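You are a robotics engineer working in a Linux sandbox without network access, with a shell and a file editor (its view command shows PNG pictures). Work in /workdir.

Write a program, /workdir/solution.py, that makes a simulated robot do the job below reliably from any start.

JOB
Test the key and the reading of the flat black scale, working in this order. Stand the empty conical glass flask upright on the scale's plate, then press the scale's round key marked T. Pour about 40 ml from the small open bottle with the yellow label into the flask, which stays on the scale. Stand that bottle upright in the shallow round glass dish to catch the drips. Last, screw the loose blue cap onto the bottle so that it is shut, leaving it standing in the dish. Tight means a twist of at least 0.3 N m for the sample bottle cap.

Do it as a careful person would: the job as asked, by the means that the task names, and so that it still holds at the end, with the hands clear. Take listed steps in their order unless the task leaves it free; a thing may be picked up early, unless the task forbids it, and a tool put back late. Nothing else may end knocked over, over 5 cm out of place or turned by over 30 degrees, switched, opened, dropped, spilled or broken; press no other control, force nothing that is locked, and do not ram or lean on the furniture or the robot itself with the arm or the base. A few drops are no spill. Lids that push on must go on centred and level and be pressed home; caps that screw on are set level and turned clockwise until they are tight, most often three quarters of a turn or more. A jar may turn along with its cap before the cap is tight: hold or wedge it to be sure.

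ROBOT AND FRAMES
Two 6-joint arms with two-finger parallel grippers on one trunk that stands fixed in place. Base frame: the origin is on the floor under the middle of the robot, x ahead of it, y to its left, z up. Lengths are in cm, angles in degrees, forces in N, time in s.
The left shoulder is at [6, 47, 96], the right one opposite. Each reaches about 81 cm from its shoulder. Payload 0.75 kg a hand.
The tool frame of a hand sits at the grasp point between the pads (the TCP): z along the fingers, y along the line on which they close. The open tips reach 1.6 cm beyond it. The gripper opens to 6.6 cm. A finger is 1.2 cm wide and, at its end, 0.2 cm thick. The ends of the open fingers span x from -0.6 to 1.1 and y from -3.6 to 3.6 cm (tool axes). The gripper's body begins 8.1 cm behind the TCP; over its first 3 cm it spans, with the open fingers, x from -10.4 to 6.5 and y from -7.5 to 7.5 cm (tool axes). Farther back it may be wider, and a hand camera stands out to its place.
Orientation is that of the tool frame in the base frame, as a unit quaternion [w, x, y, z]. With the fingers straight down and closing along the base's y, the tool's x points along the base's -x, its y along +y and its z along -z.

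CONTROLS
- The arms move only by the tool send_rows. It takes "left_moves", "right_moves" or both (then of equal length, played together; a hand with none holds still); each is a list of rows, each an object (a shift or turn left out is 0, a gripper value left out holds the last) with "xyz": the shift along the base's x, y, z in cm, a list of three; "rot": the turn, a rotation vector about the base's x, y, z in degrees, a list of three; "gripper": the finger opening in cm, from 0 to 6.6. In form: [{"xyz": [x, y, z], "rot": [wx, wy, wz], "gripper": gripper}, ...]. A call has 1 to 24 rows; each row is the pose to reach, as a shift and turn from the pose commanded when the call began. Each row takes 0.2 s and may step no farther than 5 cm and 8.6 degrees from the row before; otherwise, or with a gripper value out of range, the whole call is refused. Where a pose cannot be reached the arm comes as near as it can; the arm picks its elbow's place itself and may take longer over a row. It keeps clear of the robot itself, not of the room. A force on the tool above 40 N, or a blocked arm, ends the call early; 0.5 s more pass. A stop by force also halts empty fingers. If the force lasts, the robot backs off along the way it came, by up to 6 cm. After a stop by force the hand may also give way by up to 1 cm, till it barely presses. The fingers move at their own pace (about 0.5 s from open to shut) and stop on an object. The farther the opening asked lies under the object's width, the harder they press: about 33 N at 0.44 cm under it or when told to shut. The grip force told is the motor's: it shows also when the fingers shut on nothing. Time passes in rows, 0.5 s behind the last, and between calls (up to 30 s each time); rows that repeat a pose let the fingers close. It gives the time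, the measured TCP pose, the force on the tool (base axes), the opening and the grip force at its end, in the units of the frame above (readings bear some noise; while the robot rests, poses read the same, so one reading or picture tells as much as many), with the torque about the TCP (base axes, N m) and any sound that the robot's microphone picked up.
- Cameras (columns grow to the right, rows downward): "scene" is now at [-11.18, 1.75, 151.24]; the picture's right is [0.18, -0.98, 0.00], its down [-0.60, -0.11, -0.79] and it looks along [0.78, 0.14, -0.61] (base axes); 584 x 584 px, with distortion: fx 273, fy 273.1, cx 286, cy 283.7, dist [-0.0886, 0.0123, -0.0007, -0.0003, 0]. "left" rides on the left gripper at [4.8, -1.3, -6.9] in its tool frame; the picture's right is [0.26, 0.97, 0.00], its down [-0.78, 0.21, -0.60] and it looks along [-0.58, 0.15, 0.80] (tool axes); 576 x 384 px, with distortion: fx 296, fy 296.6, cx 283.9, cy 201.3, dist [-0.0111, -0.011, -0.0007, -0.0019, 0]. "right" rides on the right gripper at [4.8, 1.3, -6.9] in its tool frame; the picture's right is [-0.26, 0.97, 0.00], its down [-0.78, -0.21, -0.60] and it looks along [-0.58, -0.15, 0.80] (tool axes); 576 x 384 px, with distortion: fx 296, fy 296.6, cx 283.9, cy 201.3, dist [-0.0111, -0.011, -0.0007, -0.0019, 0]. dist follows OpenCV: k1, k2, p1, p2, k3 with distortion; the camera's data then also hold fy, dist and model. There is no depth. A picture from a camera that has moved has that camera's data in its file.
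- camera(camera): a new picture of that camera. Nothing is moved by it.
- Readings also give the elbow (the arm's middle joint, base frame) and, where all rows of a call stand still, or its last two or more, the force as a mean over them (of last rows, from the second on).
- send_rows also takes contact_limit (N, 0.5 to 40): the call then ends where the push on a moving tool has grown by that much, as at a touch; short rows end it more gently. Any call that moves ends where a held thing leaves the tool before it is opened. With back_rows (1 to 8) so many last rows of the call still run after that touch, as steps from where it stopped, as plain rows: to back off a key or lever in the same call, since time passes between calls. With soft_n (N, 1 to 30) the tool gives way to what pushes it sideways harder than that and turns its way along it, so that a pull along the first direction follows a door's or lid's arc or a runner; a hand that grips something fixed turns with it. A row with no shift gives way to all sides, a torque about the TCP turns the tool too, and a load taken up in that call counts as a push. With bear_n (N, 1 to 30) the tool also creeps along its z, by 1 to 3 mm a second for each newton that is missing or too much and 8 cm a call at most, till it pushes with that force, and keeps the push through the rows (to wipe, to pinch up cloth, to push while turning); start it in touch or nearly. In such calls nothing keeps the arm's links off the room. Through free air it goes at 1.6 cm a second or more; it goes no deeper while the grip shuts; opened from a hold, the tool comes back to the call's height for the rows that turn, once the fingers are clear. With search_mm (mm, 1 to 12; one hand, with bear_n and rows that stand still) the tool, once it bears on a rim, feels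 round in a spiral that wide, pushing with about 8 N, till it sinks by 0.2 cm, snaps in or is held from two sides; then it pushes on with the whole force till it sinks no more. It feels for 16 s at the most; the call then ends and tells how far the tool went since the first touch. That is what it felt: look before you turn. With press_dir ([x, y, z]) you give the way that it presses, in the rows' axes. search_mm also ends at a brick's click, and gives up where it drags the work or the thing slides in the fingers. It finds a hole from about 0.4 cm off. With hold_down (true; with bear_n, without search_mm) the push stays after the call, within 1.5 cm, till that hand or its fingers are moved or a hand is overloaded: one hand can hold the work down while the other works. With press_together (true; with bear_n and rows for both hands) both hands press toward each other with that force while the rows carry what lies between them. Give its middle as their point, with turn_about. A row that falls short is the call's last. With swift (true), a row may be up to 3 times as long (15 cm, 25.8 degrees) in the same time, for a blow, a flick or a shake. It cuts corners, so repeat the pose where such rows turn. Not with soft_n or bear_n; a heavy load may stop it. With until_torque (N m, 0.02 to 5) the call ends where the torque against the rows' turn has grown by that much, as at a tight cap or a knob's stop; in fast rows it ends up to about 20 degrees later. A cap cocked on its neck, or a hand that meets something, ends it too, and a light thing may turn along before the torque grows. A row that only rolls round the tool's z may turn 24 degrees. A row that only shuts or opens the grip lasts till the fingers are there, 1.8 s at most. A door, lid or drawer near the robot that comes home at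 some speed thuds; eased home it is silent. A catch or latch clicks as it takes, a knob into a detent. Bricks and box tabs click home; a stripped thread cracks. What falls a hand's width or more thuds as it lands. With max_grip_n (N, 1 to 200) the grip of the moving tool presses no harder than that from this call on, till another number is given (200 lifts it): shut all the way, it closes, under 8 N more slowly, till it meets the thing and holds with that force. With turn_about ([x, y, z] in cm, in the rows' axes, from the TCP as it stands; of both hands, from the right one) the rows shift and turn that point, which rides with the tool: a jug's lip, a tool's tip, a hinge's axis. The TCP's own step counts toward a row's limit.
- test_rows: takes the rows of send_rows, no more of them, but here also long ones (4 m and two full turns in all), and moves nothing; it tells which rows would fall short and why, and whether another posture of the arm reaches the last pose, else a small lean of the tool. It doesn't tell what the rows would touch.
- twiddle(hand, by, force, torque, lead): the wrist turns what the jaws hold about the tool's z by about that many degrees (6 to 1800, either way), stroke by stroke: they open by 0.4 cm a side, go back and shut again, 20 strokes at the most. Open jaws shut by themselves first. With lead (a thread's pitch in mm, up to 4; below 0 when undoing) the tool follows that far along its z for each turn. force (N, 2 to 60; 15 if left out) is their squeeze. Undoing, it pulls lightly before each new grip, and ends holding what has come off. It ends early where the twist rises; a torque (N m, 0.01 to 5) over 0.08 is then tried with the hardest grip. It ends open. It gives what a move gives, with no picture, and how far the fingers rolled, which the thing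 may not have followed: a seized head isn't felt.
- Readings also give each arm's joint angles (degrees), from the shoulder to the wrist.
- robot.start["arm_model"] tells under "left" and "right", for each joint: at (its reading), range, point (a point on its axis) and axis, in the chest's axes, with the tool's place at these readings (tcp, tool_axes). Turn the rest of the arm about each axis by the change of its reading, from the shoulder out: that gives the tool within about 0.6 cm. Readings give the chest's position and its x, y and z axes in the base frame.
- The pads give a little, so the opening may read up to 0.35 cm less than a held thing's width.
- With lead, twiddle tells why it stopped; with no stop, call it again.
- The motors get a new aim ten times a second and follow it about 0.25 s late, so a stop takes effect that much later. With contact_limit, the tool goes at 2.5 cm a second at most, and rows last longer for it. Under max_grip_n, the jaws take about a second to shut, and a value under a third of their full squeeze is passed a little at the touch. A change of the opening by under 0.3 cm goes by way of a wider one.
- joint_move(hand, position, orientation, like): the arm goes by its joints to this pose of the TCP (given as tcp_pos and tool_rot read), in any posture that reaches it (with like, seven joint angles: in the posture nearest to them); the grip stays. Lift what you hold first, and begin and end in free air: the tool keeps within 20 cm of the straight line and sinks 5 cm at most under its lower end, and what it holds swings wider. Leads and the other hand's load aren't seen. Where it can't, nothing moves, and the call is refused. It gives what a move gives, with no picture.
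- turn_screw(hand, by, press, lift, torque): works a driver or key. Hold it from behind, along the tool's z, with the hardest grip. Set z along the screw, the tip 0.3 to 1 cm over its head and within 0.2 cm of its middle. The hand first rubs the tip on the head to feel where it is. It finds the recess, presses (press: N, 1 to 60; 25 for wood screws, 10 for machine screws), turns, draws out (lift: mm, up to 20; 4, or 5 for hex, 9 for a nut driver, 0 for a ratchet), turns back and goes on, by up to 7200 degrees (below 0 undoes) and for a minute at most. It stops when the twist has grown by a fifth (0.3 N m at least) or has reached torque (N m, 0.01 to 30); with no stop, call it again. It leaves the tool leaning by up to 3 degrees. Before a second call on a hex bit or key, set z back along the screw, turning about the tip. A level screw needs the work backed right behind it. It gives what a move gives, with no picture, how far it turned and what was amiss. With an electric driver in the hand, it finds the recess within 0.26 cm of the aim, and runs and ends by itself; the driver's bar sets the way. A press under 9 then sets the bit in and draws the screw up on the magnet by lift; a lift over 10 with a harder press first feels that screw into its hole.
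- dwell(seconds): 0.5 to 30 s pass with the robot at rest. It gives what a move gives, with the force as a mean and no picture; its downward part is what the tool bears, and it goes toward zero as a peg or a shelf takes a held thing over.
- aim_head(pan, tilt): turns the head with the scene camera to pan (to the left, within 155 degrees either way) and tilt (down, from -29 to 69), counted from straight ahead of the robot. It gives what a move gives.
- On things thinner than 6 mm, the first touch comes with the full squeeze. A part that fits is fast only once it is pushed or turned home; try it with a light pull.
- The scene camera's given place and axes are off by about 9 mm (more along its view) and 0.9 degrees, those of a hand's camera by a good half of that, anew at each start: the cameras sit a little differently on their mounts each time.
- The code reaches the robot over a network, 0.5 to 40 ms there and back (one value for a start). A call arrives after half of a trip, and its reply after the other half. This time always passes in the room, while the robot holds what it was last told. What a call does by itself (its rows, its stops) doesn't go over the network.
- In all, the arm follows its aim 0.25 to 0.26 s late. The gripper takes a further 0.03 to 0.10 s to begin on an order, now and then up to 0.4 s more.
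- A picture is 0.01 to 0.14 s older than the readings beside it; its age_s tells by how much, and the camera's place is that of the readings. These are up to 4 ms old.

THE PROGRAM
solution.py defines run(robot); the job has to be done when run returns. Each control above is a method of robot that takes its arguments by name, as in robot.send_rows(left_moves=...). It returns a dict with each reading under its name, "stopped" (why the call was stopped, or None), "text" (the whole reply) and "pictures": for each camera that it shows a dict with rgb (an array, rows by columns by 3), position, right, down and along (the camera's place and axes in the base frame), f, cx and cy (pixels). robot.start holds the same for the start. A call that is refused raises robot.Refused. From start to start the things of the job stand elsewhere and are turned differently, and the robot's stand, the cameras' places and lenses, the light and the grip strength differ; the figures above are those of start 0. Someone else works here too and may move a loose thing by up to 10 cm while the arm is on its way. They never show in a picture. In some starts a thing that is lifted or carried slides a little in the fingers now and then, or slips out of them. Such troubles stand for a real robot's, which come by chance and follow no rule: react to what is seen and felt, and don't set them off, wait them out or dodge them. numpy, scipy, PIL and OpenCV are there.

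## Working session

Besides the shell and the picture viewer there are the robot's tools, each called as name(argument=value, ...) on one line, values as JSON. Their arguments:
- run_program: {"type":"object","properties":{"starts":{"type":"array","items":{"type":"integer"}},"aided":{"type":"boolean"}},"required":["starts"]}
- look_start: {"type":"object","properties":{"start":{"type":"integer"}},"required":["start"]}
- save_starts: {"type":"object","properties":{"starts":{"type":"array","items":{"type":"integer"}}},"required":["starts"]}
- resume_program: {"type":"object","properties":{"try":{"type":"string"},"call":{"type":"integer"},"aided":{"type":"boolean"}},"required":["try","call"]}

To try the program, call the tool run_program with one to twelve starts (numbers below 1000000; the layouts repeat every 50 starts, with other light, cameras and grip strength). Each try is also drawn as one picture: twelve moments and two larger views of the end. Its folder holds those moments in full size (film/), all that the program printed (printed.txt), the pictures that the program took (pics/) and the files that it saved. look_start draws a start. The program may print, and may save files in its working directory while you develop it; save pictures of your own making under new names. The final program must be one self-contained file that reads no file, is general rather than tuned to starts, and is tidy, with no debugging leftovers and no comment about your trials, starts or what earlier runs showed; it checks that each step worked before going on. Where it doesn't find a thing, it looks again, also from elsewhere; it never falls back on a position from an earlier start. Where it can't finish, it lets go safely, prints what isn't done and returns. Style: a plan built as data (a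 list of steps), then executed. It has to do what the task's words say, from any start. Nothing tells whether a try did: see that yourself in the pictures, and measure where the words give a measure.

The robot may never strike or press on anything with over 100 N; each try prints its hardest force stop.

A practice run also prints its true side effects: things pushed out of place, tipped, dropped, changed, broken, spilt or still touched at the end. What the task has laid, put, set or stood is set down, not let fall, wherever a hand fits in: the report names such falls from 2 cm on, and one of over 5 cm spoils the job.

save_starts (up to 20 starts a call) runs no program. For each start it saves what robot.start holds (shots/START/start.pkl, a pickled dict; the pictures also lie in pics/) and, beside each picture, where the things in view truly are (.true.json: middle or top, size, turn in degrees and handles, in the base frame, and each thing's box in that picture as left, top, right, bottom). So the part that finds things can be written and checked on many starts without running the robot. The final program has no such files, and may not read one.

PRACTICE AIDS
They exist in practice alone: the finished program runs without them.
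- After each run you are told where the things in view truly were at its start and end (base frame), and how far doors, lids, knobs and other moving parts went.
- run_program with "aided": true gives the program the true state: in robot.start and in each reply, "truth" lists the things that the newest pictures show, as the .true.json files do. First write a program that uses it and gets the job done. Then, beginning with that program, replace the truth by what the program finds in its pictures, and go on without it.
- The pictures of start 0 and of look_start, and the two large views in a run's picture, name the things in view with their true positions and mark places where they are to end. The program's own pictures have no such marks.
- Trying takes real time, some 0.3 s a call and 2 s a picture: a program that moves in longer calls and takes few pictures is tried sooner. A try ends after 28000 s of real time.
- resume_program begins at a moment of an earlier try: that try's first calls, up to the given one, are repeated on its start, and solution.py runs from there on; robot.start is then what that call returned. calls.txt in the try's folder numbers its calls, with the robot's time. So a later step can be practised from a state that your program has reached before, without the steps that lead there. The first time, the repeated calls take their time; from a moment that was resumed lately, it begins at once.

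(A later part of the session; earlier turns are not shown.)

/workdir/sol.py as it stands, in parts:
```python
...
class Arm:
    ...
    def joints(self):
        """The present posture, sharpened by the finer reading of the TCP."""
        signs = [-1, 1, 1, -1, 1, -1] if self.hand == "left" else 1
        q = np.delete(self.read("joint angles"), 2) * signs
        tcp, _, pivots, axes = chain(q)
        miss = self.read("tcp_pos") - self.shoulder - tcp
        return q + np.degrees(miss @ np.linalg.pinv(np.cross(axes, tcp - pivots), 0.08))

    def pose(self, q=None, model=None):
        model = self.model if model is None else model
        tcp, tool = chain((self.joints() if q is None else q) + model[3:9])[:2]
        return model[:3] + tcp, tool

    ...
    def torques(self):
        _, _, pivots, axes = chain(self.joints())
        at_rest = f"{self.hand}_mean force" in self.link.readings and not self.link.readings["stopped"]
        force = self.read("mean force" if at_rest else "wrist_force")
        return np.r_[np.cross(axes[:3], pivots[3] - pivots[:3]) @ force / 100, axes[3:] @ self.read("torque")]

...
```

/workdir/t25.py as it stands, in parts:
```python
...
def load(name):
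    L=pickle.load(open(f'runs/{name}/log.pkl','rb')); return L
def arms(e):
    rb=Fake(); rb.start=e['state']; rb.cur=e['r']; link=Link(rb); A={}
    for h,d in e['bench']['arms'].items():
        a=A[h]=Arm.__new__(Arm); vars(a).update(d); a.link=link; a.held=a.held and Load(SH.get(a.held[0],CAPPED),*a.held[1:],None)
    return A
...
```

```bash
cd /workdir && cat src/f_skills.py src/h_plan.py src/d_things.py
```

```text
# ---------------------------------------------------------------- handling

TRAVEL_HEIGHT = 22.0
HOOD_POST, HOOD_FLOOR = np.array([1.5, 41.0]), 14.0  # corner of the post, front of the things in the hood
DISH_FLOOR = 0.4
YAWS = {FLASK: (0, 20, 26, -20), BOTTLE: (-24, 24, -40, 40), CAP: (0, -30, 30, -60, 60, -90, 90)}
# Pitch and yaw of the hand, and the height at which it grips, in the order of preference.
GRASPS = {
    FLASK: list(product((42, 32, 22, 14), YAWS[FLASK], (12.0,))),
    BOTTLE: list(product((30, 32), YAWS[BOTTLE], (3.0,))),
    CAP: list(product((90, 80, 70, 60, 50), YAWS[CAP], (1.45,))),
}
LIFTS = {FLASK: 4.7, BOTTLE: 3.5, CAP: 3.5}


class Bench:
    """The two arms and the things on the table, with the skills that the steps share."""

    def __init__(self, robot):
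        self.link = Link(robot)
        self.arms = {}
        self.feet = {}
        self.dish_home = None
        self.extra_tilt = 0.0
        self.cap_turn = 0.0

    @property
    def left(self):
        return self.arms["left"]

    @property
    def right(self):
        return self.arms["right"]

    def stack(self, foot):
        """The things that stand at a place, in or on one another."""
        return [shape for shape, other in self.feet.items() if norm(level(other - foot)) < 2]

    def grounded(self, shape, places):
        """The places at the height of what lies below each: the table, the scale or the dish."""
        places = level(places)
        if shape is not DISH and DISH in self.feet:
            places[norm(places - self.feet[DISH]) < 2.5, 2] = DISH_FLOOR
        places[(abs(places[:, :2]) < SCALE_HALF).all(1), 2] = SCALE_TOP
        return places

    def locate_near(self, shape, views, foot, reach):
        places = foot + lattice(span(reach, 0.5), span(reach, 0.5), [0])
        on_table = (places[:, 0] > min(TABLE_FRONT, foot[0] - 1)) & (places[:, 0] < max(HOOD_FLOOR, foot[0] + 1))
        return locate(shape, views, self.grounded(shape, places[on_table]))

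    def room(self, arm, q, but=()):
        """The least distance from the hand in a posture to the furniture, the things and the other hand."""
        points = arm.body(q)
        over_scale = points[:len(HAND_BODY)] if "key" in but else points
        gaps = [np.maximum((abs(over_scale[:, :2]) - SCALE_HALF).max(1), over_scale[:, 2] - SCALE_TOP),
                HOOD_FLOOR + 0.3 * points[:, 2] - points[:, 0],
                (HOOD_POST - points[:, :2]).max(1)]
        gaps += [shape.gaps(foot, points) for shape, foot in self.feet.items()
                 if shape not in but and not arm.holds(shape)]
        gaps += [cdist(points, other.body()).min(1) - 0.1 for other in self.arms.values() if other is not arm]
        return np.concatenate(gaps).min()

    def roomiest(self, arm, make, options, but=(), enough=2.0):
        """The first option whose postures leave enough room and reach, or else the one that leaves most."""
        rated = []
        for option in options:
            try:
                spare = [min(self.room(arm, q, but), ease(q)) for q in make(*option)]
            except Trouble:
                continue
            rated.append((min(spare), option))
            if min(spare) >= enough:
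                break
        room, option = max(rated, key=lambda entry: entry[0], default=(0, None))
        if room < 2.6: note("room", arm.hand, np.array(option), room)
        if room < 0.3:
            raise Trouble(f"the {arm.hand} hand has no room or no reach there")
        return option

    def go(self, arm, goal, but=(), **options):
        """Move to a posture, over the top of the things if the straight way is too tight."""
        start = arm.joints()
        rooms = [self.room(arm, q, but) for q in np.linspace(start, goal, 16)]
        if min(rooms) < min(2.5, rooms[0], rooms[-1]) - 0.3:
            note("detour", min(rooms))
            for q in (start, goal):
                arm.move(arm.raised(q, TRAVEL_HEIGHT), options.get("speed", 1.0))
        arm.move(goal, **options)

    def park(self, arm):
        self.go(arm, arm.posture(np.array([-14, 32 * arm.side, TRAVEL_HEIGHT]), 70, easy=True))

    def look_at(self, arm, shape, foot):
        """A picture of the place from close by."""
        target = foot + shape.height / 2 * UP
        height = foot[2] + shape.height + (9 if arm.held else 6)
        pitches = (60, 45) if arm.holds(BOTTLE) else (75, 60, 45)
        options = product(height + np.array([0, 5, 10]), pitches, (0,), (0, 30))
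        self.go(arm, arm.viewpoint(target, *self.roomiest(arm, lambda *o: [arm.viewpoint(target, *o)], options)))
        return arm.look()

    def sweep(self, arm):
        """Pictures of the arm's half of the table."""
        for y in (14, 23, 32):
            self.go(arm, arm.viewpoint(np.array([-7, y * arm.side, 0]), TRAVEL_HEIGHT, 60 if arm.held else 85))
            yield arm.look()

    def spot(self, arm, shape, views):
        """Where the thing seems to be in pictures from afar, or None."""
        ys = np.arange(-10 if shape is CAP else 8, 45, 0.5) * arm.side
        places = lattice(np.arange(TABLE_FRONT, TABLE_BACK, 0.5), ys, [0])
        foot, score = locate(shape, views, self.grounded(shape, places))
        return foot if score > 0.17 else None

    def guesses(self, arm, shape):
        yield self.feet.get(shape)
        for view in self.sweep(arm):
            yield self.spot(arm, shape, [view])

    def find(self, arm, shape):
        """Look at a thing from close by; if it is not where it was, search for it. Gives the view."""
        for guess in self.guesses(arm, shape):
            for _ in range(0 if guess is None else 3):
                view = self.look_at(arm, shape, guess)
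                foot, score = self.locate_near(shape, [view], guess, 12)
                if norm(foot - guess) < 2 and score > 0.33:
                    self.feet[shape] = foot
                    return view
                if norm(foot - guess) < 2 or score < 0.2:
                    break
                guess = foot
        raise Trouble(f"the {shape.name} is not to be seen")

    def confirm(self, shape, view):
        """Make sure that a new picture still shows the thing where it was found."""
        if self.locate_near(shape, [view], self.feet[shape], 0.5)[1] < 0.25:
            raise Trouble(f"the {shape.name} is no longer where it was seen")
        return view

    @staticmethod
    def approach(arm, foot, pitch, yaw, height):
        """Postures from one where the camera sees the thing to one that has the fingers round it."""
        final = arm.posture(foot + height * UP, pitch, yaw, offset=PAD)
        way = arm.way_out(final)[::-1]
        if len(way) > 1:
            standoff = arm.pose(way[0])[0]
            way.insert(0, arm.posture(at_height(standoff, max(standoff[2], 10)), 58, yaw, easy=True))
        return way + [final]

    def take(self, arm, shape, grasps, bound_for=()):
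        """Find a standing thing and grip it in a way that also suits the places it is bound for."""
        arm.grip(OPEN)
        above = self.find(arm, shape)
        foot = self.feet[shape]

        def postures(pitch, yaw, height):
            later = [arm.posture(place + height * UP, pitch, yaw, offset=PAD) for place in bound_for]
            return self.approach(arm, foot, pitch, yaw, height) + later

        grasp = self.roomiest(arm, postures, grasps, self.stack(foot), 1.5)
        self.go(arm, self.approach(arm, foot, *grasp)[0])
        near = self.confirm(shape, arm.look())
        foot = self.feet[shape] = self.locate_near(shape, [above, near], foot, 0.5)[0]
        *way, final = self.approach(arm, foot, *grasp)[-3:]
        for q in way:
            arm.move(q, 0.8)
        arm.move(final, 0.6, exact=True)
        if not (2.6 if shape is FLASK else 4.6) < arm.grip(0) < 5.9:
            raise Trouble(f"the fingers did not close on the {shape.name}")
        tcp, tool = arm.pose()
        return Load(shape, (foot - tcp) @ tool * [1, 0, 1], unit(tool[2] * [1, 0, 1]), arm.look_at_load())

    def pick(self, arm, shape, *bound_for):
        if not arm.holds(shape):
            arm.held = self.take(arm, shape, GRASPS[shape], bound_for)
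            arm.move(arm.shifted(arm.joints(), up=LIFTS[shape]), 0.5)
        self.check_grip(arm)

    def check_grip(self, arm):
        """Put the held thing back where it stood if it has slid too far in the fingers."""
        shape = arm.held.shape
        if not arm.follow_load():
            self.set_down(arm, self.feet[shape], 3)
            raise Trouble(f"the {shape.name} has slid in the fingers")

    def hover(self, arm, foot, height, way_in=lambda yaw: []):
        """Carry the held thing to that height over a place. Gives the hand's yaw there."""
        def postures(yaw):
            high, low = (arm.upright(foot + up * UP, yaw) for up in (height, 1.5))
            return high, *way_in(yaw), low, arm.way_out(low)[-1]

        yaw, = self.roomiest(arm, postures, product(YAWS[arm.held.shape]), self.stack(foot), 1.2)
        self.go(arm, arm.upright(foot + height * UP, yaw), speed=0.6)
        return yaw

    def set_down(self, arm, foot, height, leeway=3.0):
        """Lower the held thing from a height over a place, and let go if it stands within the leeway."""
        yaw = self.hover(arm, foot, height)
        arm.follow_load()
        above = arm.sunk(arm.upright(foot, yaw), -height)
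        arm.move(above, 0.5, exact=True)
        if self.feel_down(arm, foot[2]) > leeway:
            arm.move(above, 0.5)
            raise Trouble(f"the {arm.held.shape.name} did not come to stand where it should")
        self.release(arm)

    @staticmethod
    def feel_down(arm, floor):
        """Lower the held thing gently till it stays behind. Gives how far it then is above the floor."""
        start = arm.joints()
        height = gap = asked = arm.load_pose()[0][2] - floor
        gaps = []
        while gap - asked < 0.8:
            asked = min(asked, gap) - 0.45
            if asked < -3:
                raise Trouble(f"the {arm.held.shape.name} has met nothing to stand on")
            arm.glide(arm.sunk(start, height - asked))
            gap = arm.load_pose()[0][2] - floor
            gaps.append((gap, gap - asked))
        note("down", *np.array(gaps).T.round(1))
        return gap

    def release(self, arm):
        """Open the fingers and draw them back from what they held."""
        if arm.held:
            self.feet[arm.held.shape], = self.grounded(arm.held.shape, arm.load_pose()[0][None])
        arm.held = None
        arm.glide(arm.joints())
        arm.grip(OPEN)
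        for q in arm.way_out(arm.joints()):
            arm.move(q, 0.6)

    def recover(self):
        """After a trouble, open and draw back each hand that has no hold of a load."""
        for arm in self.arms.values():
            if arm.read("opening") < (EMPTY if arm.held else OPEN - 0.3):
                self.release(arm)

    def clear_hands(self):
        """Put down what the hands hold, each thing where it last stood, and move them out of the way."""
        for arm in self.arms.values():
            if arm.held:
                self.set_down(arm, self.feet[arm.held.shape], 3)
            self.park(arm)


# ---------------------------------------------------------------- plan

ATTEMPTS = 6
# What each step is for, the function that does it and checks it, and its arguments.
PLAN = [
    ("find the scale", find_scale),
    ("learn how the right arm stands", calibrate, "right"),
    ("find the bottle, the dish and the cap", survey, "right", BOTTLE, DISH, CAP),
    ("learn how the left arm stands", calibrate, "left"),
    ("find the flask", survey, "left", FLASK),
    ("stand the flask on the scale", stand_flask),
    ("press the key marked T", press_key),
    ("pour about 40 ml into the flask", pour),
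    ("stand the bottle in the dish", stand_bottle),
    ("set the cap on the bottle", lay_cap),
    ("bring the dish within reach of both hands", bring_near),
    ("screw the cap tight", tighten),
    ("push the dish back to its place", put_back),
    ("look the work over", look_over),
    ("move the hands clear", Bench.clear_hands),
]
GIVING_UP = [("let go", Bench.recover), PLAN[-1]]


def carry_out(bench, purpose, action, *arguments):
    """Try a step a few times. Gives whether it worked."""
    for attempt in range(ATTEMPTS):
        note("STEP", action.__name__)
        try:
            if attempt:
                bench.recover()
            action(bench, *arguments)
            return True
        except Trouble as trouble:
            note("TROUBLE", trouble)
            print(f"Could not {purpose}: {trouble}.")
    return False


def run(robot):
    bench = Bench(robot)
    for index, step in enumerate(PLAN):
        if not carry_out(bench, *step):
            for last_step in GIVING_UP:
                carry_out(bench, *last_step)
            print("Not done: " + "; ".join(purpose for purpose, *_ in PLAN[index:]) + ".")
            return
    print("The job is done.")

# ---------------------------------------------------------------- round things


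@dataclass(frozen=True)
class Shape:
    """A round thing by the lines that it shows, with heights counted from its foot."""

    name: str
    radius: float
    top_radius: float
    height: float
    weight: float
    walls: tuple  # straight stretches of its profile: radius and height at either end, points
    rings: tuple  # radius, height, how far round it shows from the front, points
    blue: bool = False

    def outline(self, feet, eye):
        """Points of its lines and their directions when it stands upright at each of the places."""
        feet = feet[:, None]
        front = level(eye - feet)
        above, away, front = (eye - feet)[..., 2:], norm(front)[..., None], unit(front)
        side = np.cross(UP, front)
        points, directions = [], []
        for (r0, z0, r1, z1, count), sign in product(self.walls, (1, -1)):
            r, z = np.linspace([r0], [r1], count), np.linspace([z0], [z1], count)
            slope = (r1 - r0) / (z1 - z0)
            angle = sign * np.arccos(np.clip((r + slope * (above - z)) / away, -1, 1))
            spoke = np.cos(angle) * front + np.sin(angle) * side
            points.append(feet + r * spoke + z * UP)
            directions.append(slope * spoke + UP)
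        for r, z, arc, count in self.rings:
            angle = np.radians(np.linspace([-arc], [arc], 2 * count + 1)[1::2])
            points.append(feet + r * (np.cos(angle) * front + np.sin(angle) * side) + z * UP)
            directions.append(np.cos(angle) * side - np.sin(angle) * front)
        return np.concatenate(points, 1), np.concatenate(directions, 1)

    def face(self, foot, axis, eye):
        """Points on the side of it that faces the eye."""
        profile = sorted([(wall[i + 1], wall[i]) for wall in self.walls for i in (0, 2)]
                         + [(z, abs(r)) for r, z, *_ in self.rings])
        heights = np.arange(-0.1, self.height + 0.2, 0.1)[:, None, None]
        spokes = rotation(np.outer(span(70, 10), axis)) @ unit(np.cross(axis, np.cross(eye - foot, axis)))
        return (foot + heights * axis + np.interp(heights, *zip(*profile)) * spokes).reshape(-1, 3)

    def hull(self, foot, axis):
        """Points on its surface."""
        side = unit(np.cross(axis, [0, 1, 0]))
        spokes = rotation(np.outer(np.arange(0, 360, 20), axis)) @ side
        sections = np.linspace([self.radius, 0], [self.top_radius, self.height], 4)
        return np.concatenate([foot + r * spokes + z * axis for r, z in sections])

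    def gaps(self, foot, points):
        """How far the points are from it when it stands upright."""
        heights = points[:, 2] - foot[2]
        radii = np.interp(heights, [0, 0.7 * self.height], [self.radius, self.top_radius])
        return np.maximum(norm(level(points - foot)) - radii, heights - self.height)


FLASK = Shape("flask", 4.2, 2.0, 14.5, 1.2, walls=((4.05, 0.9, 1.8, 9.9, 14), (1.65, 11, 1.65, 13.2, 5)),
              rings=((1.8, 14.4, 180, 24), (4.2, 0.1, 100, 20)))
BOTTLE = Shape("bottle", 2.8, 2.4, 9.35, 1.7, walls=((2.8, 0.6, 2.8, 4.8, 9), (2.1, 7.7, 2.1, 8.9, 4)),
               rings=((1.95, 9.35, 180, 24), (2.28, 6.8, 100, 16), (2.72, 0.2, 90, 14)))
DISH = Shape("dish", 3.8, 3.8, 1.5, 0.3, walls=(), rings=((3.7, 1.45, 180, 48), (3.7, 0.1, 70, 10)))


def with_cap(name, radius, weight, z):
    """A thing that is known by the blue cap, whose lower edge is z above its foot."""
    return Shape(name, radius, 2.6, z + 2.5, weight, walls=((2.58, z + 0.2, 2.58, z + 1.9, 5),),
                 rings=((-2.45, z + 2.4, 80, 20), (2.6, z, 80, 20)), blue=True)


CAP_SEAT = 7.65  # height of the cap's lower edge where the thread takes it
CAP = with_cap("cap", 2.6, 0.1, 0.0)
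CAPPED = with_cap("capped bottle", 2.8, 0.7, CAP_SEAT)
SHUT = with_cap("shut bottle", 2.8, 0.7, CAP_SEAT - 0.3)


def line_field(view, blue, blur):
    """At each pixel a complex number: twice the angle of the line there, and how plain it is (to 1)."""
    rgb = np.log(cv2.GaussianBlur(view.rgb, (0, 0), 0.7) + 40)
    image = rgb[..., 2] - rgb[..., :2].mean(2) if blue else rgb.mean(2)
    dx, dy = cv2.Scharr(image, -1, 1, 0) / 32, cv2.Scharr(image, -1, 0, 1) / 32
    xx, yy, xy = (cv2.GaussianBlur(part, (0, 0), blur) for part in (dx * dx, dy * dy, dx * dy))
    return (yy - xx - 2j * xy) / (xx + yy + (0.06 if blue else 0.015) * np.sqrt(xx + yy) + 1e-9)


class Finder:
    """Scores poses of a shape by how well its outline lies on the lines in some views."""

    def __init__(self, shape, views, blur=0.8):
        self.shape, self.views = shape, views
        self.fields = [line_field(view, shape.blue, blur) for view in views]

    def scores(self, feet, order=1):
        total, count = 0.0, 12.0
        for view, field in zip(self.views, self.fields):
            points, directions = self.shape.outline(feet, view.place)
            at = view.pixels(points)
            along = unit(view.pixels(points + 0.02 * directions) - at) @ [1, -1j]
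            shown = sample(view.free, at, 0)
            total = total + ((sample(field, at, order) * along**2).real * shown).sum(1)
            count = count + shown.sum(1)
        return total / np.sqrt(count * (12 + len(self.views) * shown.shape[1]))


def locate(shape, views, places):
    """The foot of the upright shape that fits best at or near one of the places, and its score."""
    rough = Finder(shape, views, 1.6).scores(places, order=0)
    near = lattice(span(0.2, 0.2), span(0.2, 0.2), [0])
    feet = (places[np.argsort(-rough)[:40], None] + near).reshape(-1, 3)
    finder = Finder(shape, views)
    feet = feet[finder.scores(feet).argmax()] + lattice(span(0.2, 0.04), span(0.2, 0.04), [0])
    scores = finder.scores(feet)
    return feet[scores.argmax()], scores.max()
```

```bash
cd /workdir && cat devtail.py t25.py t27.py res.py shi.py; ls runs/038_start56 runs/038_start56/film; sed -n 220,315p runs/038_start56/calls.txt | cut -c1-200
```

```text
# ---- DEV HARNESS
import pickle, traceback, sys
np.set_printoptions(precision=2,suppress=True,linewidth=200)
LOG=[]; TH={}; ARMS={}; NOTES=[]; STATE={}; BRIEF=[]
def _tag(): return '/'.join(f.name for f in traceback.extract_stack()[:-1] if f.filename.endswith('solution.py') and f.name[0] not in '_<' and f.name not in('run','main','view','look','send','glide','advance','call','attempt','note','move','carry_out'))
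def _plain(b): return dict(feet={s.name:f.copy() for s,f in b.feet.items()},extra={k:v for k,v in vars(b).items() if k not in('link','arms','feet','left','right')},arms={h:{**{k:v for k,v in vars(a).items() if k not in('link','sightings','held')},'held':a.held and (a.held.shape.name,a.held.foot,a.held.axis)} for h,a in ARMS.items()})
def note(*a,bench=None):
    st=LOG[-1]['state'] if LOG else {}
    s=' '.join('%.2f'%x if isinstance(x,float) else str(x) for x in a)
    if a[0]=='tip' and B_ in TH:
        f,ax=ARMS['right'].load_pose(); u=unit(level(ax)); d=lip_of(T(B_)-4.675*ax,ax)-T(F_)-7.25*UP; s+=' tilt %.1f true %s along %.2f side %.2f up %.2f'%(tilt_of(ax),TH[B_]['tilt'],d@u,np.cross(u,d)[2],d[2])
    NOTES.append('%d %.0fs %s'%(len(LOG),st.get('clock',0),s))
_call=Link.call
def _logged(self,control,**k):
    try: r=_call(self,control,**k)
    except Trouble as e: note('REFUSED',_tag(),e); raise
    for t in r.get('truth',[]):
        n=t['name']
        if n in NAME.values() and n in TH and norm(np.subtract(t['centre'],TH[n]['centre']))>1.5 and not any(a.held and NAME[a.held.shape.name]==n for a in ARMS.values()): note('  moved',n,np.subtract(t['centre'],TH[n]['centre']),t['tilt'])
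        TH[n]=t
    tag=_tag(); rr=r
    if control!='camera': rr={a:b for a,b in r.items() if a!='pictures'}
    LOG.append(dict(name=control,args=k,r=rr,state={a:b for a,b in self.readings.items() if a not in('pictures','truth','text')},tag=tag,models={h:a.model.copy() for h,a in ARMS.items()},bench=_plain(STATE['b']) if STATE else None))
    if r['stopped']: note('STOPPED',tag,r['stopped'][:150])
    for a in r:
        if 'reach' in a or 'short' in a or "can't" in a or 'itself' in a: note('EXTRA',tag,a[:130],str(r[a])[:160])
    if 'heard' in r: note('HEARD',tag,r['heard'])
    if control=='camera' and k['camera'] in ARMS:
        a=ARMS[k['camera']]
        if a.held and NAME[a.held.shape.name] in [t['name'] for t in r.get('truth',[])]:
            f,ax=a.load_pose(); n=NAME[a.held.shape.name]; note('  held',a.held.shape.name,'err',f+ax*MID(a.held.shape)-T(n),'tilt',float(tilt_of(ax)),TH[n]['tilt'],'op',a.read('opening'),*(('rel',T(n)-T(B_ if a.held.shape is CAP else D_)) if a.held.shape is not FLASK and D_ in TH else ()))
    return r
Link.call=_logged
_init=Arm.__init__
def _arm(self,*a): _init(self,*a); ARMS[self.hand]=self
Arm.__init__=_arm
_binit=Bench.__init__
def _bench(self,*a): _binit(self,*a); STATE['b']=self
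Bench.__init__=_bench
F_,B_,D_,C_='conical flask','sample bottle','glass dish','sample bottle cap'
NAME={'flask':F_,'bottle':B_,'dish':D_,'cap':C_,'capped bottle':C_,'shut bottle':C_}
def MID(s): return s.height-1.25 if s.blue else s.height/2
def T(n): return np.array(TH[n]['centre'])-TH['bench scale pan']['top']+PAN
_locate=locate
def locate(shape,views,places):
    f,s=_locate(shape,views,places); n=NAME[shape.name]
    note('  loc',_tag()[:-7],shape.name,f,float(s),*(('err',f+MID(shape)*UP-T(n)) if n in TH else ())); return f,s
_move=Arm.move
def _mv(self,goal,speed=1.0,exact=False):
    n=len(LOG); r=_move(self,goal,speed,exact)
    if exact: note('  exact',_tag(),len(LOG)-n,self.pose()[0]-self.pose(goal)[0])
    return r
Arm.move=_mv
_run=globals().get('run')
def run(robot):
    for t in robot.start.get('truth',[]): TH[t['name']]=t
    try: globals().get('main',_run)(robot)
    except Exception as e: note('CRASH','/'.join('%s:%d'%(f.name,f.lineno) for f in traceback.extract_tb(e.__traceback__)[1:]),repr(e)); print(NOTES[-1])
    finally:
        pickle.dump(robot.start,open('start.pkl','wb')); pickle.dump(LOG,open('log.pkl','wb')); open('notes.txt','w').write('\n'.join(NOTES)+'\n')
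from rp import *
from sol import *
def load(name):
    L=pickle.load(open(f'runs/{name}/log.pkl','rb')); return L
def arms(e):
    rb=Fake(); rb.start=e['state']; rb.cur=e['r']; link=Link(rb); A={}
    for h,d in e['bench']['arms'].items():
        a=A[h]=Arm.__new__(Arm); vars(a).update(d); a.link=link; a.held=a.held and Load(SH.get(a.held[0],CAPPED),*a.held[1:],None)
    return A
if __name__=='__main__':
    ims=[]
    for e in load('030_start35'):
        if e['name']=='camera' and e['tag']=='show':
            A=arms(e); P=A['left'].body(); v=A['right'].look(); im=np.ascontiguousarray((255*(v.rgb/255)**.5).astype(np.uint8)); dots(im,v.pixels(P)); ims.append(im)
    grid(ims,3)
from t25 import *
L=load(sys.argv[1])
for e in L[int(sys.argv[2]):int(sys.argv[3])]:
    a=arms(e)[sys.argv[4]]; print(a.joints(),a.torques(),'band',*a.friction(a.joints()),a.drag[1:3])
import sys,pickle,base64,glob
from rp import *
class r: log=pickle.load(open(f'runs/{sys.argv[1]}/log.pkl','rb'))
th={}
for e in r.log: th=dict(th); th.update({t['name']:t for t in e['r'].get('truth',[])}); e['th']=th
pass; n=int(sys.argv[2]); off=sum(1 for _ in open(f'runs/{sys.argv[1]}/calls.txt') if _[0].isdigit())-len(r.log); e=r.log[n-off-1]; b=r.log[min(n-off,len(r.log)-1)]['bench']
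open('state.py','w').write('''
import base64
def resumed(robot):
    st,b,th=pickle.loads(base64.b64decode(%r))
    for k,v in th.items(): TH.setdefault(k,v)
    bench=Bench(robot); SH={s.name:s for s in(FLASK,BOTTLE,DISH,CAP,CAPPED)}
    if 'clock' not in robot.start: bench.link.readings=st
    bench.feet={SH[k]:v for k,v in b['feet'].items()}; vars(bench).update(b['extra'])
    for h,d in b['arms'].items():
        a=Arm.__new__(Arm); a.drag=np.ones(6); vars(a).update(d); a.link=bench.link; x=a.held; a.held=None; ARMS[h]=bench.arms[h]=a; a.held=x and Load(SH[x[0]],*x[1:],a.look_at_load())
    return bench
'''%base64.b64encode(pickle.dumps((e['state'],b,e['th']))))
print(off,e['name'],e['tag'])
import sys
from dev import *
# shi.py run cols scale lognumbers [crop x0,y0,x1,y1]
L=pickle.load(open(glob.glob(f'runs/{sys.argv[1]}/log.pkl')[0],'rb')); k=float(sys.argv[3]); ims=[]
for i in eval(f'np.r_[{sys.argv[4]}]'):
    e=L[i-1]
    if e['name']!='camera': continue
    im=e['r']['pictures'][e['args']['camera']]['rgb']
    if len(sys.argv)>5: x0,y0,x1,y1=eval(sys.argv[5]); im=im[y0:y1,x0:x1]
    im=cv2.resize(im[::-1,::-1],None,fx=k,fy=k,interpolation=cv2.INTER_AREA if k<1 else cv2.INTER_CUBIC)
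    cv2.putText(im,f"{i} {e['state']['clock']}",(5,15),0,.5,(255,0,0),1); ims.append(im)
grid(ims,int(sys.argv[2]))
runs/038_start56:
calls.txt
film
film.png
log.pkl
notes.txt
pics
printed.txt
solution.py
start.pkl

runs/038_start56/film:
00_0s.png
01_22s.png
02_64s.png
03_93s.png
04_119s.png
05_152s.png
06_214s.png
07_269s.png
08_337s.png
09_418s.png
10_575s.png
11_656s.png
220 362.6 s send_rows
221 362.6 s camera
222 363.8 s send_rows
223 365.7 s send_rows
224 365.8 s camera
225 369.8 s send_rows
226 369.8 s camera
227 371.0 s send_rows
228 372.7 s send_rows
229 373.8 s send_rows
230 375.1 s send_rows
231 375.2 s camera
232 377.3 s send_rows
233 379.4 s send_rows
234 381.6 s send_rows
235 383.7 s send_rows
236 385.1 s send_rows
237 386.2 s send_rows
238 390.7 s send_rows
239 392.0 s send_rows
240 394.2 s send_rows
241 396.3 s send_rows
242 398.4 s send_rows
243 400.6 s send_rows
244 402.1 s send_rows
245 403.4 s send_rows
246 408.0 s send_rows
247 409.3 s send_rows
248 411.4 s send_rows
249 413.6 s send_rows
250 415.7 s send_rows
251 417.8 s send_rows
252 419.2 s send_rows
253 420.5 s send_rows
254 425.0 s send_rows
255 426.4 s send_rows
256 428.5 s send_rows
257 430.6 s send_rows
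258 432.8 s send_rows
259 434.9 s send_rows
260 436.2 s send_rows
261 437.6 s send_rows
262 442.1 s send_rows
263 443.4 s send_rows
264 445.6 s send_rows
265 447.3 s send_rows
266 448.6 s send_rows
267 450.4 s send_rows
268 452.0 s send_rows
269 453.7 s send_rows
270 455.2 s send_rows
271 456.8 s send_rows
272 458.5 s send_rows
273 460.0 s send_rows
274 464.6 s send_rows
275 466.1 s send_rows
276 468.2 s send_rows
277 470.4 s send_rows
278 472.5 s send_rows
279 474.6 s send_rows
280 476.1 s send_rows
281 480.7 s send_rows
282 482.2 s send_rows
283 484.3 s send_rows
284 486.5 s send_rows
285 488.6 s send_rows
286 490.7 s send_rows
287 492.3 s send_rows
288 496.8 s send_rows
289 498.3 s send_rows
290 500.5 s send_rows
291 502.6 s send_rows
292 504.7 s send_rows
293 506.9 s send_rows
294 508.4 s send_rows
295 513.0 s send_rows
296 514.5 s send_rows
297 516.7 s send_rows
298 518.8 s send_rows
299 521.0 s send_rows
300 523.1 s send_rows
301 524.6 s send_rows
302 529.2 s send_rows
303 530.7 s send_rows
304 532.8 s send_rows
305 535.0 s send_rows
306 537.1 s send_rows
307 539.2 s send_rows
308 540.8 s send_rows
309 545.3 s send_rows
310 546.8 s send_rows
311 547.9 s send_rows
312 549.5 s send_rows
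313 551.2 s send_rows
314 552.3 s send_rows
315 553.7 s send_rows
```

```bash
cd /workdir && cat > t44.py <<'E'
from t25 import *
L=load(sys.argv[1])
for i in range(int(sys.argv[2]),int(sys.argv[3])):
    e=L[i]; A=arms(e); s=e['state']; th={t['name']:t for t in e['r'].get('truth',[])}
    b=th.get('sample bottle'); c=th.get('sample bottle cap')
    print(i+1,e['name'][:4],e['tag'][-14:],'L op %.2f f %.0f'%(s['left_opening'],s['left_gripper_force']),A['left'].pose()[0],'R op %.2f f %.0f'%(s['right_opening'],s['right_gripper_force']),A['right'].pose()[0],'q6 %.0f tw %.2f'%(A['right'].joints()[5],-A['right'].torques()[5]), b and (b['centre'],b['tilt'],b.get('turn')), c and (c['centre'],c.get('turn')))
E
python3 t44.py 038_start56 218 282
```

```text
219 send hten/take/play L op 6.60 f 0 [-12.93 -30.81   5.59] R op 6.60 f 0 [-14.15 -32.03  21.94] q6 3 tw -0.01 ([36.3, -20.9, 95.1], 0, None) ([36.3, -20.9, 99.3], None)
220 send hten/take/grip L op 5.39 f 22 [-12.92 -30.79   5.65] R op 6.60 f 0 [-14.15 -32.03  21.95] q6 3 tw -0.03 ([36.3, -20.8, 95.1], 0, None) ([36.3, -20.8, 99.4], None)
221 came e/look_at_load L op 5.39 f 22 [-12.92 -30.79   5.65] R op 6.60 f 0 [-14.15 -32.03  21.95] q6 3 tw -0.03 ([36.3, -20.8, 95.1], 0, None) ([36.3, -20.8, 99.4], None)
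222 send hten/take/grip L op 5.39 f 22 [-12.94 -30.78   5.72] R op 6.60 f 0 [-14.16 -32.04  21.95] q6 3 tw 0.04 ([36.3, -20.8, 95.1], 0, None) ([36.3, -20.8, 99.4], None)
223 send ook_at/go/play L op 5.39 f 22 [-12.91 -30.78   5.82] R op 6.60 f 0 [-18.29 -34.39  16.75] q6 3 tw 0.02 ([36.3, -20.8, 95.3], 0, None) ([36.3, -20.8, 99.5], None)
224 came e/find/look_at L op 5.39 f 22 [-12.91 -30.78   5.82] R op 6.60 f 0 [-18.29 -34.39  16.75] q6 3 tw 0.02 ([36.3, -20.8, 95.3], 0, None) ([36.3, -20.8, 99.5], None)
225 send n/take/go/play L op 5.39 f 22 [-12.92 -30.85   6.11] R op 6.60 f 0 [-12.69 -31.13  13.98] q6 54 tw 0.01 ([36.3, -20.9, 95.5], 1, None) ([36.3, -20.9, 99.8], None)
226 came tighten/take L op 5.39 f 22 [-12.92 -30.85   6.11] R op 6.60 f 0 [-12.69 -31.13  13.98] q6 54 tw 0.01 ([36.3, -20.9, 95.5], 1, None) ([36.3, -20.9, 99.8], None)
227 send hten/take/play L op 5.39 f 22 [-12.92 -30.84   6.14] R op 6.60 f 0 [-12.57 -31.15  13.95] q6 54 tw 0.03 ([36.3, -20.9, 95.6], 1, None) ([36.3, -20.9, 99.8], None)
228 send hten/take/play L op 5.39 f 22 [-12.89 -30.84   6.18] R op 6.60 f 0 [-12.1  -30.71  10.24] q6 54 tw -0.02 ([36.3, -20.9, 95.6], 1, None) ([36.3, -20.8, 99.9], None)
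229 send hten/take/play L op 5.39 f 22 [-12.89 -30.84   6.21] R op 6.60 f 0 [-12.16 -30.74  10.35] q6 54 tw 0.05 ([36.3, -20.9, 95.6], 1, None) ([36.3, -20.8, 99.9], None)
230 send hten/take/grip L op 5.37 f 21 [-12.88 -30.8    6.27] R op 5.02 f 22 [-12.16 -30.75  10.39] q6 54 tw 0.00 ([36.3, -20.8, 95.6], 2, None) ([36.3, -20.7, 99.9], None)
231 came e/look_at_load L op 5.37 f 21 [-12.88 -30.8    6.27] R op 5.02 f 22 [-12.16 -30.75  10.39] q6 54 tw 0.00 ([36.3, -20.8, 95.6], 2, None) ([36.3, -20.7, 99.9], None)
232 send /turn_cap/play L op 5.37 f 21 [-12.8  -30.77   6.28] R op 5.02 f 22 [-12.1  -30.83  10.4 ] q6 74 tw 0.08 ([36.4, -20.7, 95.7], 2, None) ([36.4, -20.6, 99.9], None)
233 send /turn_cap/play L op 5.35 f 21 [-12.69 -30.71   6.35] R op 5.02 f 22 [-12.08 -30.88  10.42] q6 93 tw 0.09 ([36.5, -20.7, 95.7], 2, None) ([36.5, -20.5, 100.0], None)
234 send /turn_cap/play L op 5.35 f 21 [-12.58 -30.67   6.4 ] R op 5.02 f 22 [-12.08 -30.9   10.45] q6 111 tw 0.07 ([36.6, -20.6, 95.8], 2, None) ([36.6, -20.5, 100.0], None)
235 send /turn_cap/play L op 5.35 f 20 [-12.47 -30.6    6.44] R op 5.02 f 22 [-12.08 -30.89  10.48] q6 130 tw 0.08 ([36.7, -20.6, 95.8], 2, None) ([36.8, -20.5, 100.0], None)
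236 send /turn_cap/play L op 5.35 f 21 [-12.43 -30.58   6.48] R op 5.02 f 22 [-12.08 -30.88  10.53] q6 134 tw 0.06 ([36.7, -20.6, 95.9], 2, None) ([36.8, -20.5, 100.1], None)
237 send tighten/grip L op 5.35 f 21 [-12.74 -30.73   6.52] R op 6.23 f 0 [-12.06 -30.85  10.57] q6 134 tw -0.01 ([36.4, -20.7, 95.9], 1, None) ([36.5, -20.6, 100.1], None)
238 send tighten/play L op 5.35 f 21 [-12.78 -30.75   6.61] R op 6.23 f 0 [-12.24 -30.91  10.23] q6 54 tw -0.01 ([36.4, -20.7, 96.0], 1, None) ([36.5, -20.6, 100.2], None)
239 send tighten/grip L op 5.35 f 20 [-12.92 -30.8    6.6 ] R op 4.99 f 22 [-12.33 -30.78  10.26] q6 54 tw -0.04 ([36.3, -20.8, 96.0], 1, None) ([36.4, -20.8, 100.2], None)
240 send /turn_cap/play L op 5.35 f 21 [-12.88 -30.79   6.65] R op 4.99 f 22 [-12.32 -30.82  10.28] q6 74 tw 0.09 ([36.3, -20.8, 96.0], 1, None) ([36.4, -20.7, 100.2], None)
241 send /turn_cap/play L op 5.35 f 20 [-12.9  -30.78   6.69] R op 4.99 f 22 [-12.33 -30.86  10.28] q6 92 tw 0.10 ([36.3, -20.8, 96.1], 1, None) ([36.4, -20.8, 100.2], None)
242 send /turn_cap/play L op 5.35 f 20 [-12.76 -30.73   6.74] R op 4.99 f 22 [-12.29 -30.87  10.3 ] q6 110 tw 0.09 ([36.4, -20.7, 96.1], 1, None) ([36.5, -20.7, 100.2], None)
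243 send /turn_cap/play L op 5.35 f 21 [-12.62 -30.65   6.74] R op 4.99 f 22 [-12.23 -30.8   10.29] q6 128 tw 0.04 ([36.6, -20.6, 96.1], 1, None) ([36.6, -20.7, 100.2], None)
244 send /turn_cap/play L op 5.35 f 21 [-12.59 -30.64   6.77] R op 4.99 f 22 [-12.22 -30.79  10.32] q6 134 tw 0.11 ([36.6, -20.6, 96.1], 1, None) ([36.6, -20.6, 100.2], None)
245 send tighten/grip L op 5.35 f 21 [-12.73 -30.7    6.79] R op 6.18 f 0 [-12.17 -30.78  10.33] q6 134 tw 0.06 ([36.4, -20.7, 96.2], 1, None) ([36.5, -20.7, 100.3], None)
246 send tighten/play L op 5.35 f 20 [-12.78 -30.74   6.87] R op 6.18 f 0 [-12.17 -30.7   10.6 ] q6 54 tw -0.01 ([36.4, -20.7, 96.3], 1, None) ([36.5, -20.7, 100.4], None)
247 send tighten/grip L op 5.35 f 20 [-12.77 -30.74   6.89] R op 5.02 f 22 [-12.16 -30.71  10.62] q6 54 tw -0.01 ([36.4, -20.7, 96.3], 1, None) ([36.5, -20.7, 100.4], None)
248 send /turn_cap/play L op 5.35 f 21 [-12.67 -30.69   6.95] R op 5.02 f 22 [-12.12 -30.74  10.66] q6 74 tw 0.08 ([36.5, -20.7, 96.3], 1, None) ([36.5, -20.6, 100.4], None)
249 send /turn_cap/play L op 5.35 f 21 [-12.64 -30.68   7.03] R op 5.02 f 22 [-12.14 -30.75  10.71] q6 93 tw 0.06 ([36.5, -20.6, 96.4], 1, None) ([36.6, -20.6, 100.5], None)
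250 send /turn_cap/play L op 5.35 f 21 [-12.58 -30.65   7.11] R op 5.02 f 22 [-12.16 -30.74  10.75] q6 113 tw 0.08 ([36.6, -20.6, 96.5], 1, None) ([36.6, -20.6, 100.5], None)
251 send /turn_cap/play L op 5.35 f 21 [-12.48 -30.63   7.16] R op 5.02 f 21 [-12.18 -30.71  10.79] q6 131 tw 0.04 ([36.7, -20.6, 96.5], 1, None) ([36.7, -20.5, 100.5], None)
252 send /turn_cap/play L op 5.35 f 21 [-12.61 -30.69   7.2 ] R op 5.02 f 22 [-12.29 -30.75  10.83] q6 134 tw 0.09 ([36.6, -20.6, 96.6], 1, None) ([36.5, -20.6, 100.6], None)
253 send tighten/grip L op 5.35 f 20 [-12.71 -30.72   7.21] R op 6.23 f 0 [-12.2  -30.82  10.87] q6 134 tw 0.00 ([36.5, -20.7, 96.6], 1, None) ([36.5, -20.6, 100.6], None)
254 send tighten/play L op 5.35 f 20 [-12.75 -30.73   7.22] R op 6.23 f 0 [-12.27 -30.83  10.3 ] q6 54 tw -0.06 ([36.4, -20.7, 96.6], 1, None) ([36.4, -20.6, 100.6], None)
255 send tighten/grip L op 5.35 f 20 [-12.88 -30.76   7.24] R op 5.04 f 22 [-12.35 -30.72  10.28] q6 54 tw -0.02 ([36.3, -20.7, 96.6], 1, None) ([36.3, -20.7, 100.6], None)
256 send /turn_cap/play L op 5.35 f 21 [-12.8  -30.77   7.24] R op 5.04 f 22 [-12.31 -30.75  10.29] q6 74 tw 0.08 ([36.4, -20.7, 96.6], 1, None) ([36.4, -20.7, 100.6], None)
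257 send /turn_cap/play L op 5.35 f 20 [-12.81 -30.77   7.28] R op 5.04 f 22 [-12.35 -30.79  10.31] q6 92 tw 0.09 ([36.4, -20.7, 96.6], 1, None) ([36.4, -20.7, 100.6], None)
258 send /turn_cap/play L op 5.35 f 21 [-12.78 -30.77   7.33] R op 5.04 f 22 [-12.38 -30.82  10.34] q6 111 tw 0.06 ([36.4, -20.7, 96.7], 1, None) ([36.4, -20.7, 100.6], None)
259 send /turn_cap/play L op 5.35 f 21 [-12.78 -30.75   7.38] R op 5.04 f 22 [-12.41 -30.84  10.41] q6 130 tw 0.09 ([36.4, -20.7, 96.8], 1, None) ([36.4, -20.7, 100.7], None)
260 send /turn_cap/play L op 5.35 f 20 [-12.77 -30.75   7.4 ] R op 5.04 f 22 [-12.41 -30.84  10.42] q6 134 tw 0.06 ([36.4, -20.7, 96.8], 1, None) ([36.5, -20.7, 100.7], None)
261 send tighten/grip L op 5.35 f 20 [-12.78 -30.75   7.4 ] R op 6.25 f 0 [-12.4  -30.84  10.44] q6 134 tw 0.03 ([36.4, -20.7, 96.8], 1, None) ([36.5, -20.7, 100.7], None)
262 send tighten/play L op 5.32 f 20 [-13.52 -31.06   7.31] R op 6.20 f 0 [-11.52 -31.13  10.65] q6 55 tw -0.12 ([35.7, -21.0, 96.7], 1, None) ([35.8, -21.0, 100.6], None)
263 send tighten/grip L op 5.30 f 20 [-13.38 -31.     7.3 ] R op 4.86 f 22 [-11.67 -31.    10.66] q6 54 tw -0.03 ([35.7, -20.9, 96.6], 3, None) ([35.7, -20.7, 100.5], None)
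264 send /turn_cap/play L op 5.28 f 19 [-12.98 -30.81   7.3 ] R op 4.86 f 22 [-11.54 -31.19  10.66] q6 73 tw 0.27 ([36.1, -20.6, 96.6], 5, None) ([36.0, -20.4, 100.5], None)
265 send /turn_cap/play L op 5.28 f 20 [-12.79 -30.73   7.32] R op 4.86 f 22 [-11.57 -31.18  10.66] q6 84 tw 0.47 ([36.2, -20.4, 96.6], 5, None) ([36.1, -20.1, 100.5], None)
266 send /turn_cap/play L op 5.28 f 19 [-12.74 -30.71   7.32] R op 4.86 f 22 [-11.56 -31.2   10.66] q6 86 tw 0.49 ([36.2, -20.4, 96.6], 5, None) ([36.2, -20.1, 100.5], None)
267 send /turn_cap/play L op 5.19 f 22 [-12.6  -30.64   7.33] R op 4.86 f 22 [-11.57 -31.12  10.69] q6 89 tw 0.35 ([36.3, -20.2, 96.7], 4, None) ([36.2, -19.9, 100.5], None)
268 send /turn_cap/play L op 5.13 f 21 [-12.5  -30.59   7.38] R op 4.86 f 21 [-11.76 -30.95  10.71] q6 97 tw 0.30 ([36.2, -19.9, 96.7], 4, None) ([36.2, -19.7, 100.6], None)
269 send /turn_cap/play L op 5.10 f 20 [-12.3  -30.52   7.4 ] R op 4.80 f 21 [-11.68 -31.1   10.71] q6 106 tw 0.33 ([36.4, -19.8, 96.7], 3, None) ([36.4, -19.6, 100.6], None)
270 send /turn_cap/play L op 5.10 f 20 [-12.06 -30.38   7.35] R op 4.49 f 18 [-11.62 -31.41  10.71] q6 114 tw 0.36 ([36.6, -19.7, 96.7], 4, None) ([36.6, -19.5, 100.6], None)
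271 send /turn_cap/play L op 5.10 f 21 [-11.78 -30.25   7.4 ] R op 4.11 f 21 [-11.56 -31.68  10.76] q6 122 tw 0.12 ([36.9, -19.6, 96.7], 4, None) ([36.9, -19.3, 100.6], None)
272 send /turn_cap/play L op 5.10 f 20 [-11.04 -29.87   7.36] R op 2.40 f 12 [-11.43 -31.95  10.77] q6 134 tw 0.09 ([37.6, -19.2, 96.6], 8, None) ([37.5, -18.6, 100.5], None)
273 send tighten/grip L op 5.10 f 20 [-12.67 -30.67   7.38] R op 6.16 f 0 [-11.52 -31.88  10.83] q6 134 tw 0.06 ([35.9, -19.8, 96.4], 29, None) ([35.0, -18.1, 99.8], None)
274 send tighten/play L op 5.10 f 20 [-13.56 -31.05   7.25] R op 6.07 f 0 [-11.63 -31.52  10.36] q6 55 tw -0.23 ([35.0, -20.2, 96.3], 30, None) ([34.2, -18.5, 99.7], None)
275 send tighten/grip L op 5.06 f 19 [-14.01 -31.26   7.28] R op 0.00 f 17 [-12.24 -30.61  10.3 ] q6 54 tw -0.07 ([34.6, -20.4, 96.1], 34, None) ([33.3, -18.6, 99.3], None)
276 send /turn_cap/play L op 5.06 f 19 [-13.36 -30.99   7.29] R op 0.00 f 17 [-12.16 -30.73  10.33] q6 74 tw 0.03 ([35.2, -20.1, 96.1], 38, None) ([33.8, -18.1, 99.2], None)
277 send /turn_cap/play L op 5.06 f 18 [-13.12 -30.89   7.32] R op 0.00 f 17 [-12.15 -30.87  10.38] q6 94 tw 0.05 ([35.4, -20.0, 96.1], 38, None) ([34.0, -18.0, 99.2], None)
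278 send /turn_cap/play L op 5.06 f 18 [-12.84 -30.77   7.32] R op 0.00 f 17 [-12.06 -30.88  10.36] q6 114 tw 0.04 ([35.7, -19.9, 96.1], 38, None) ([34.3, -17.9, 99.2], None)
279 send /turn_cap/play L op 5.06 f 18 [-12.8  -30.75   7.33] R op 0.00 f 17 [-12.07 -30.9   10.39] q6 134 tw 0.04 ([35.7, -19.9, 96.1], 38, None) ([34.3, -17.9, 99.2], None)
280 send tighten/grip L op 4.88 f 22 [-13.05 -30.85   7.29] R op 6.20 f 0 [-12.05 -31.02  10.43] q6 134 tw 0.04 ([35.4, -19.9, 95.8], 56, None) ([33.5, -17.3, 98.0], None)
281 send tighten/play L op 4.88 f 21 [-13.67 -31.08   7.17] R op 6.16 f 0 [-11.79 -31.24  10.53] q6 55 tw -0.14 ([34.8, -20.2, 95.7], 55, None) ([32.9, -17.6, 97.9], None)
282 send tighten/grip L op 4.88 f 21 [-13.02 -30.8    7.22] R op 0.00 f 17 [-12.14 -30.82  10.55] q6 54 tw -0.04 ([35.4, -19.9, 95.7], 55, None) ([33.5, -17.3, 97.9], None)
```

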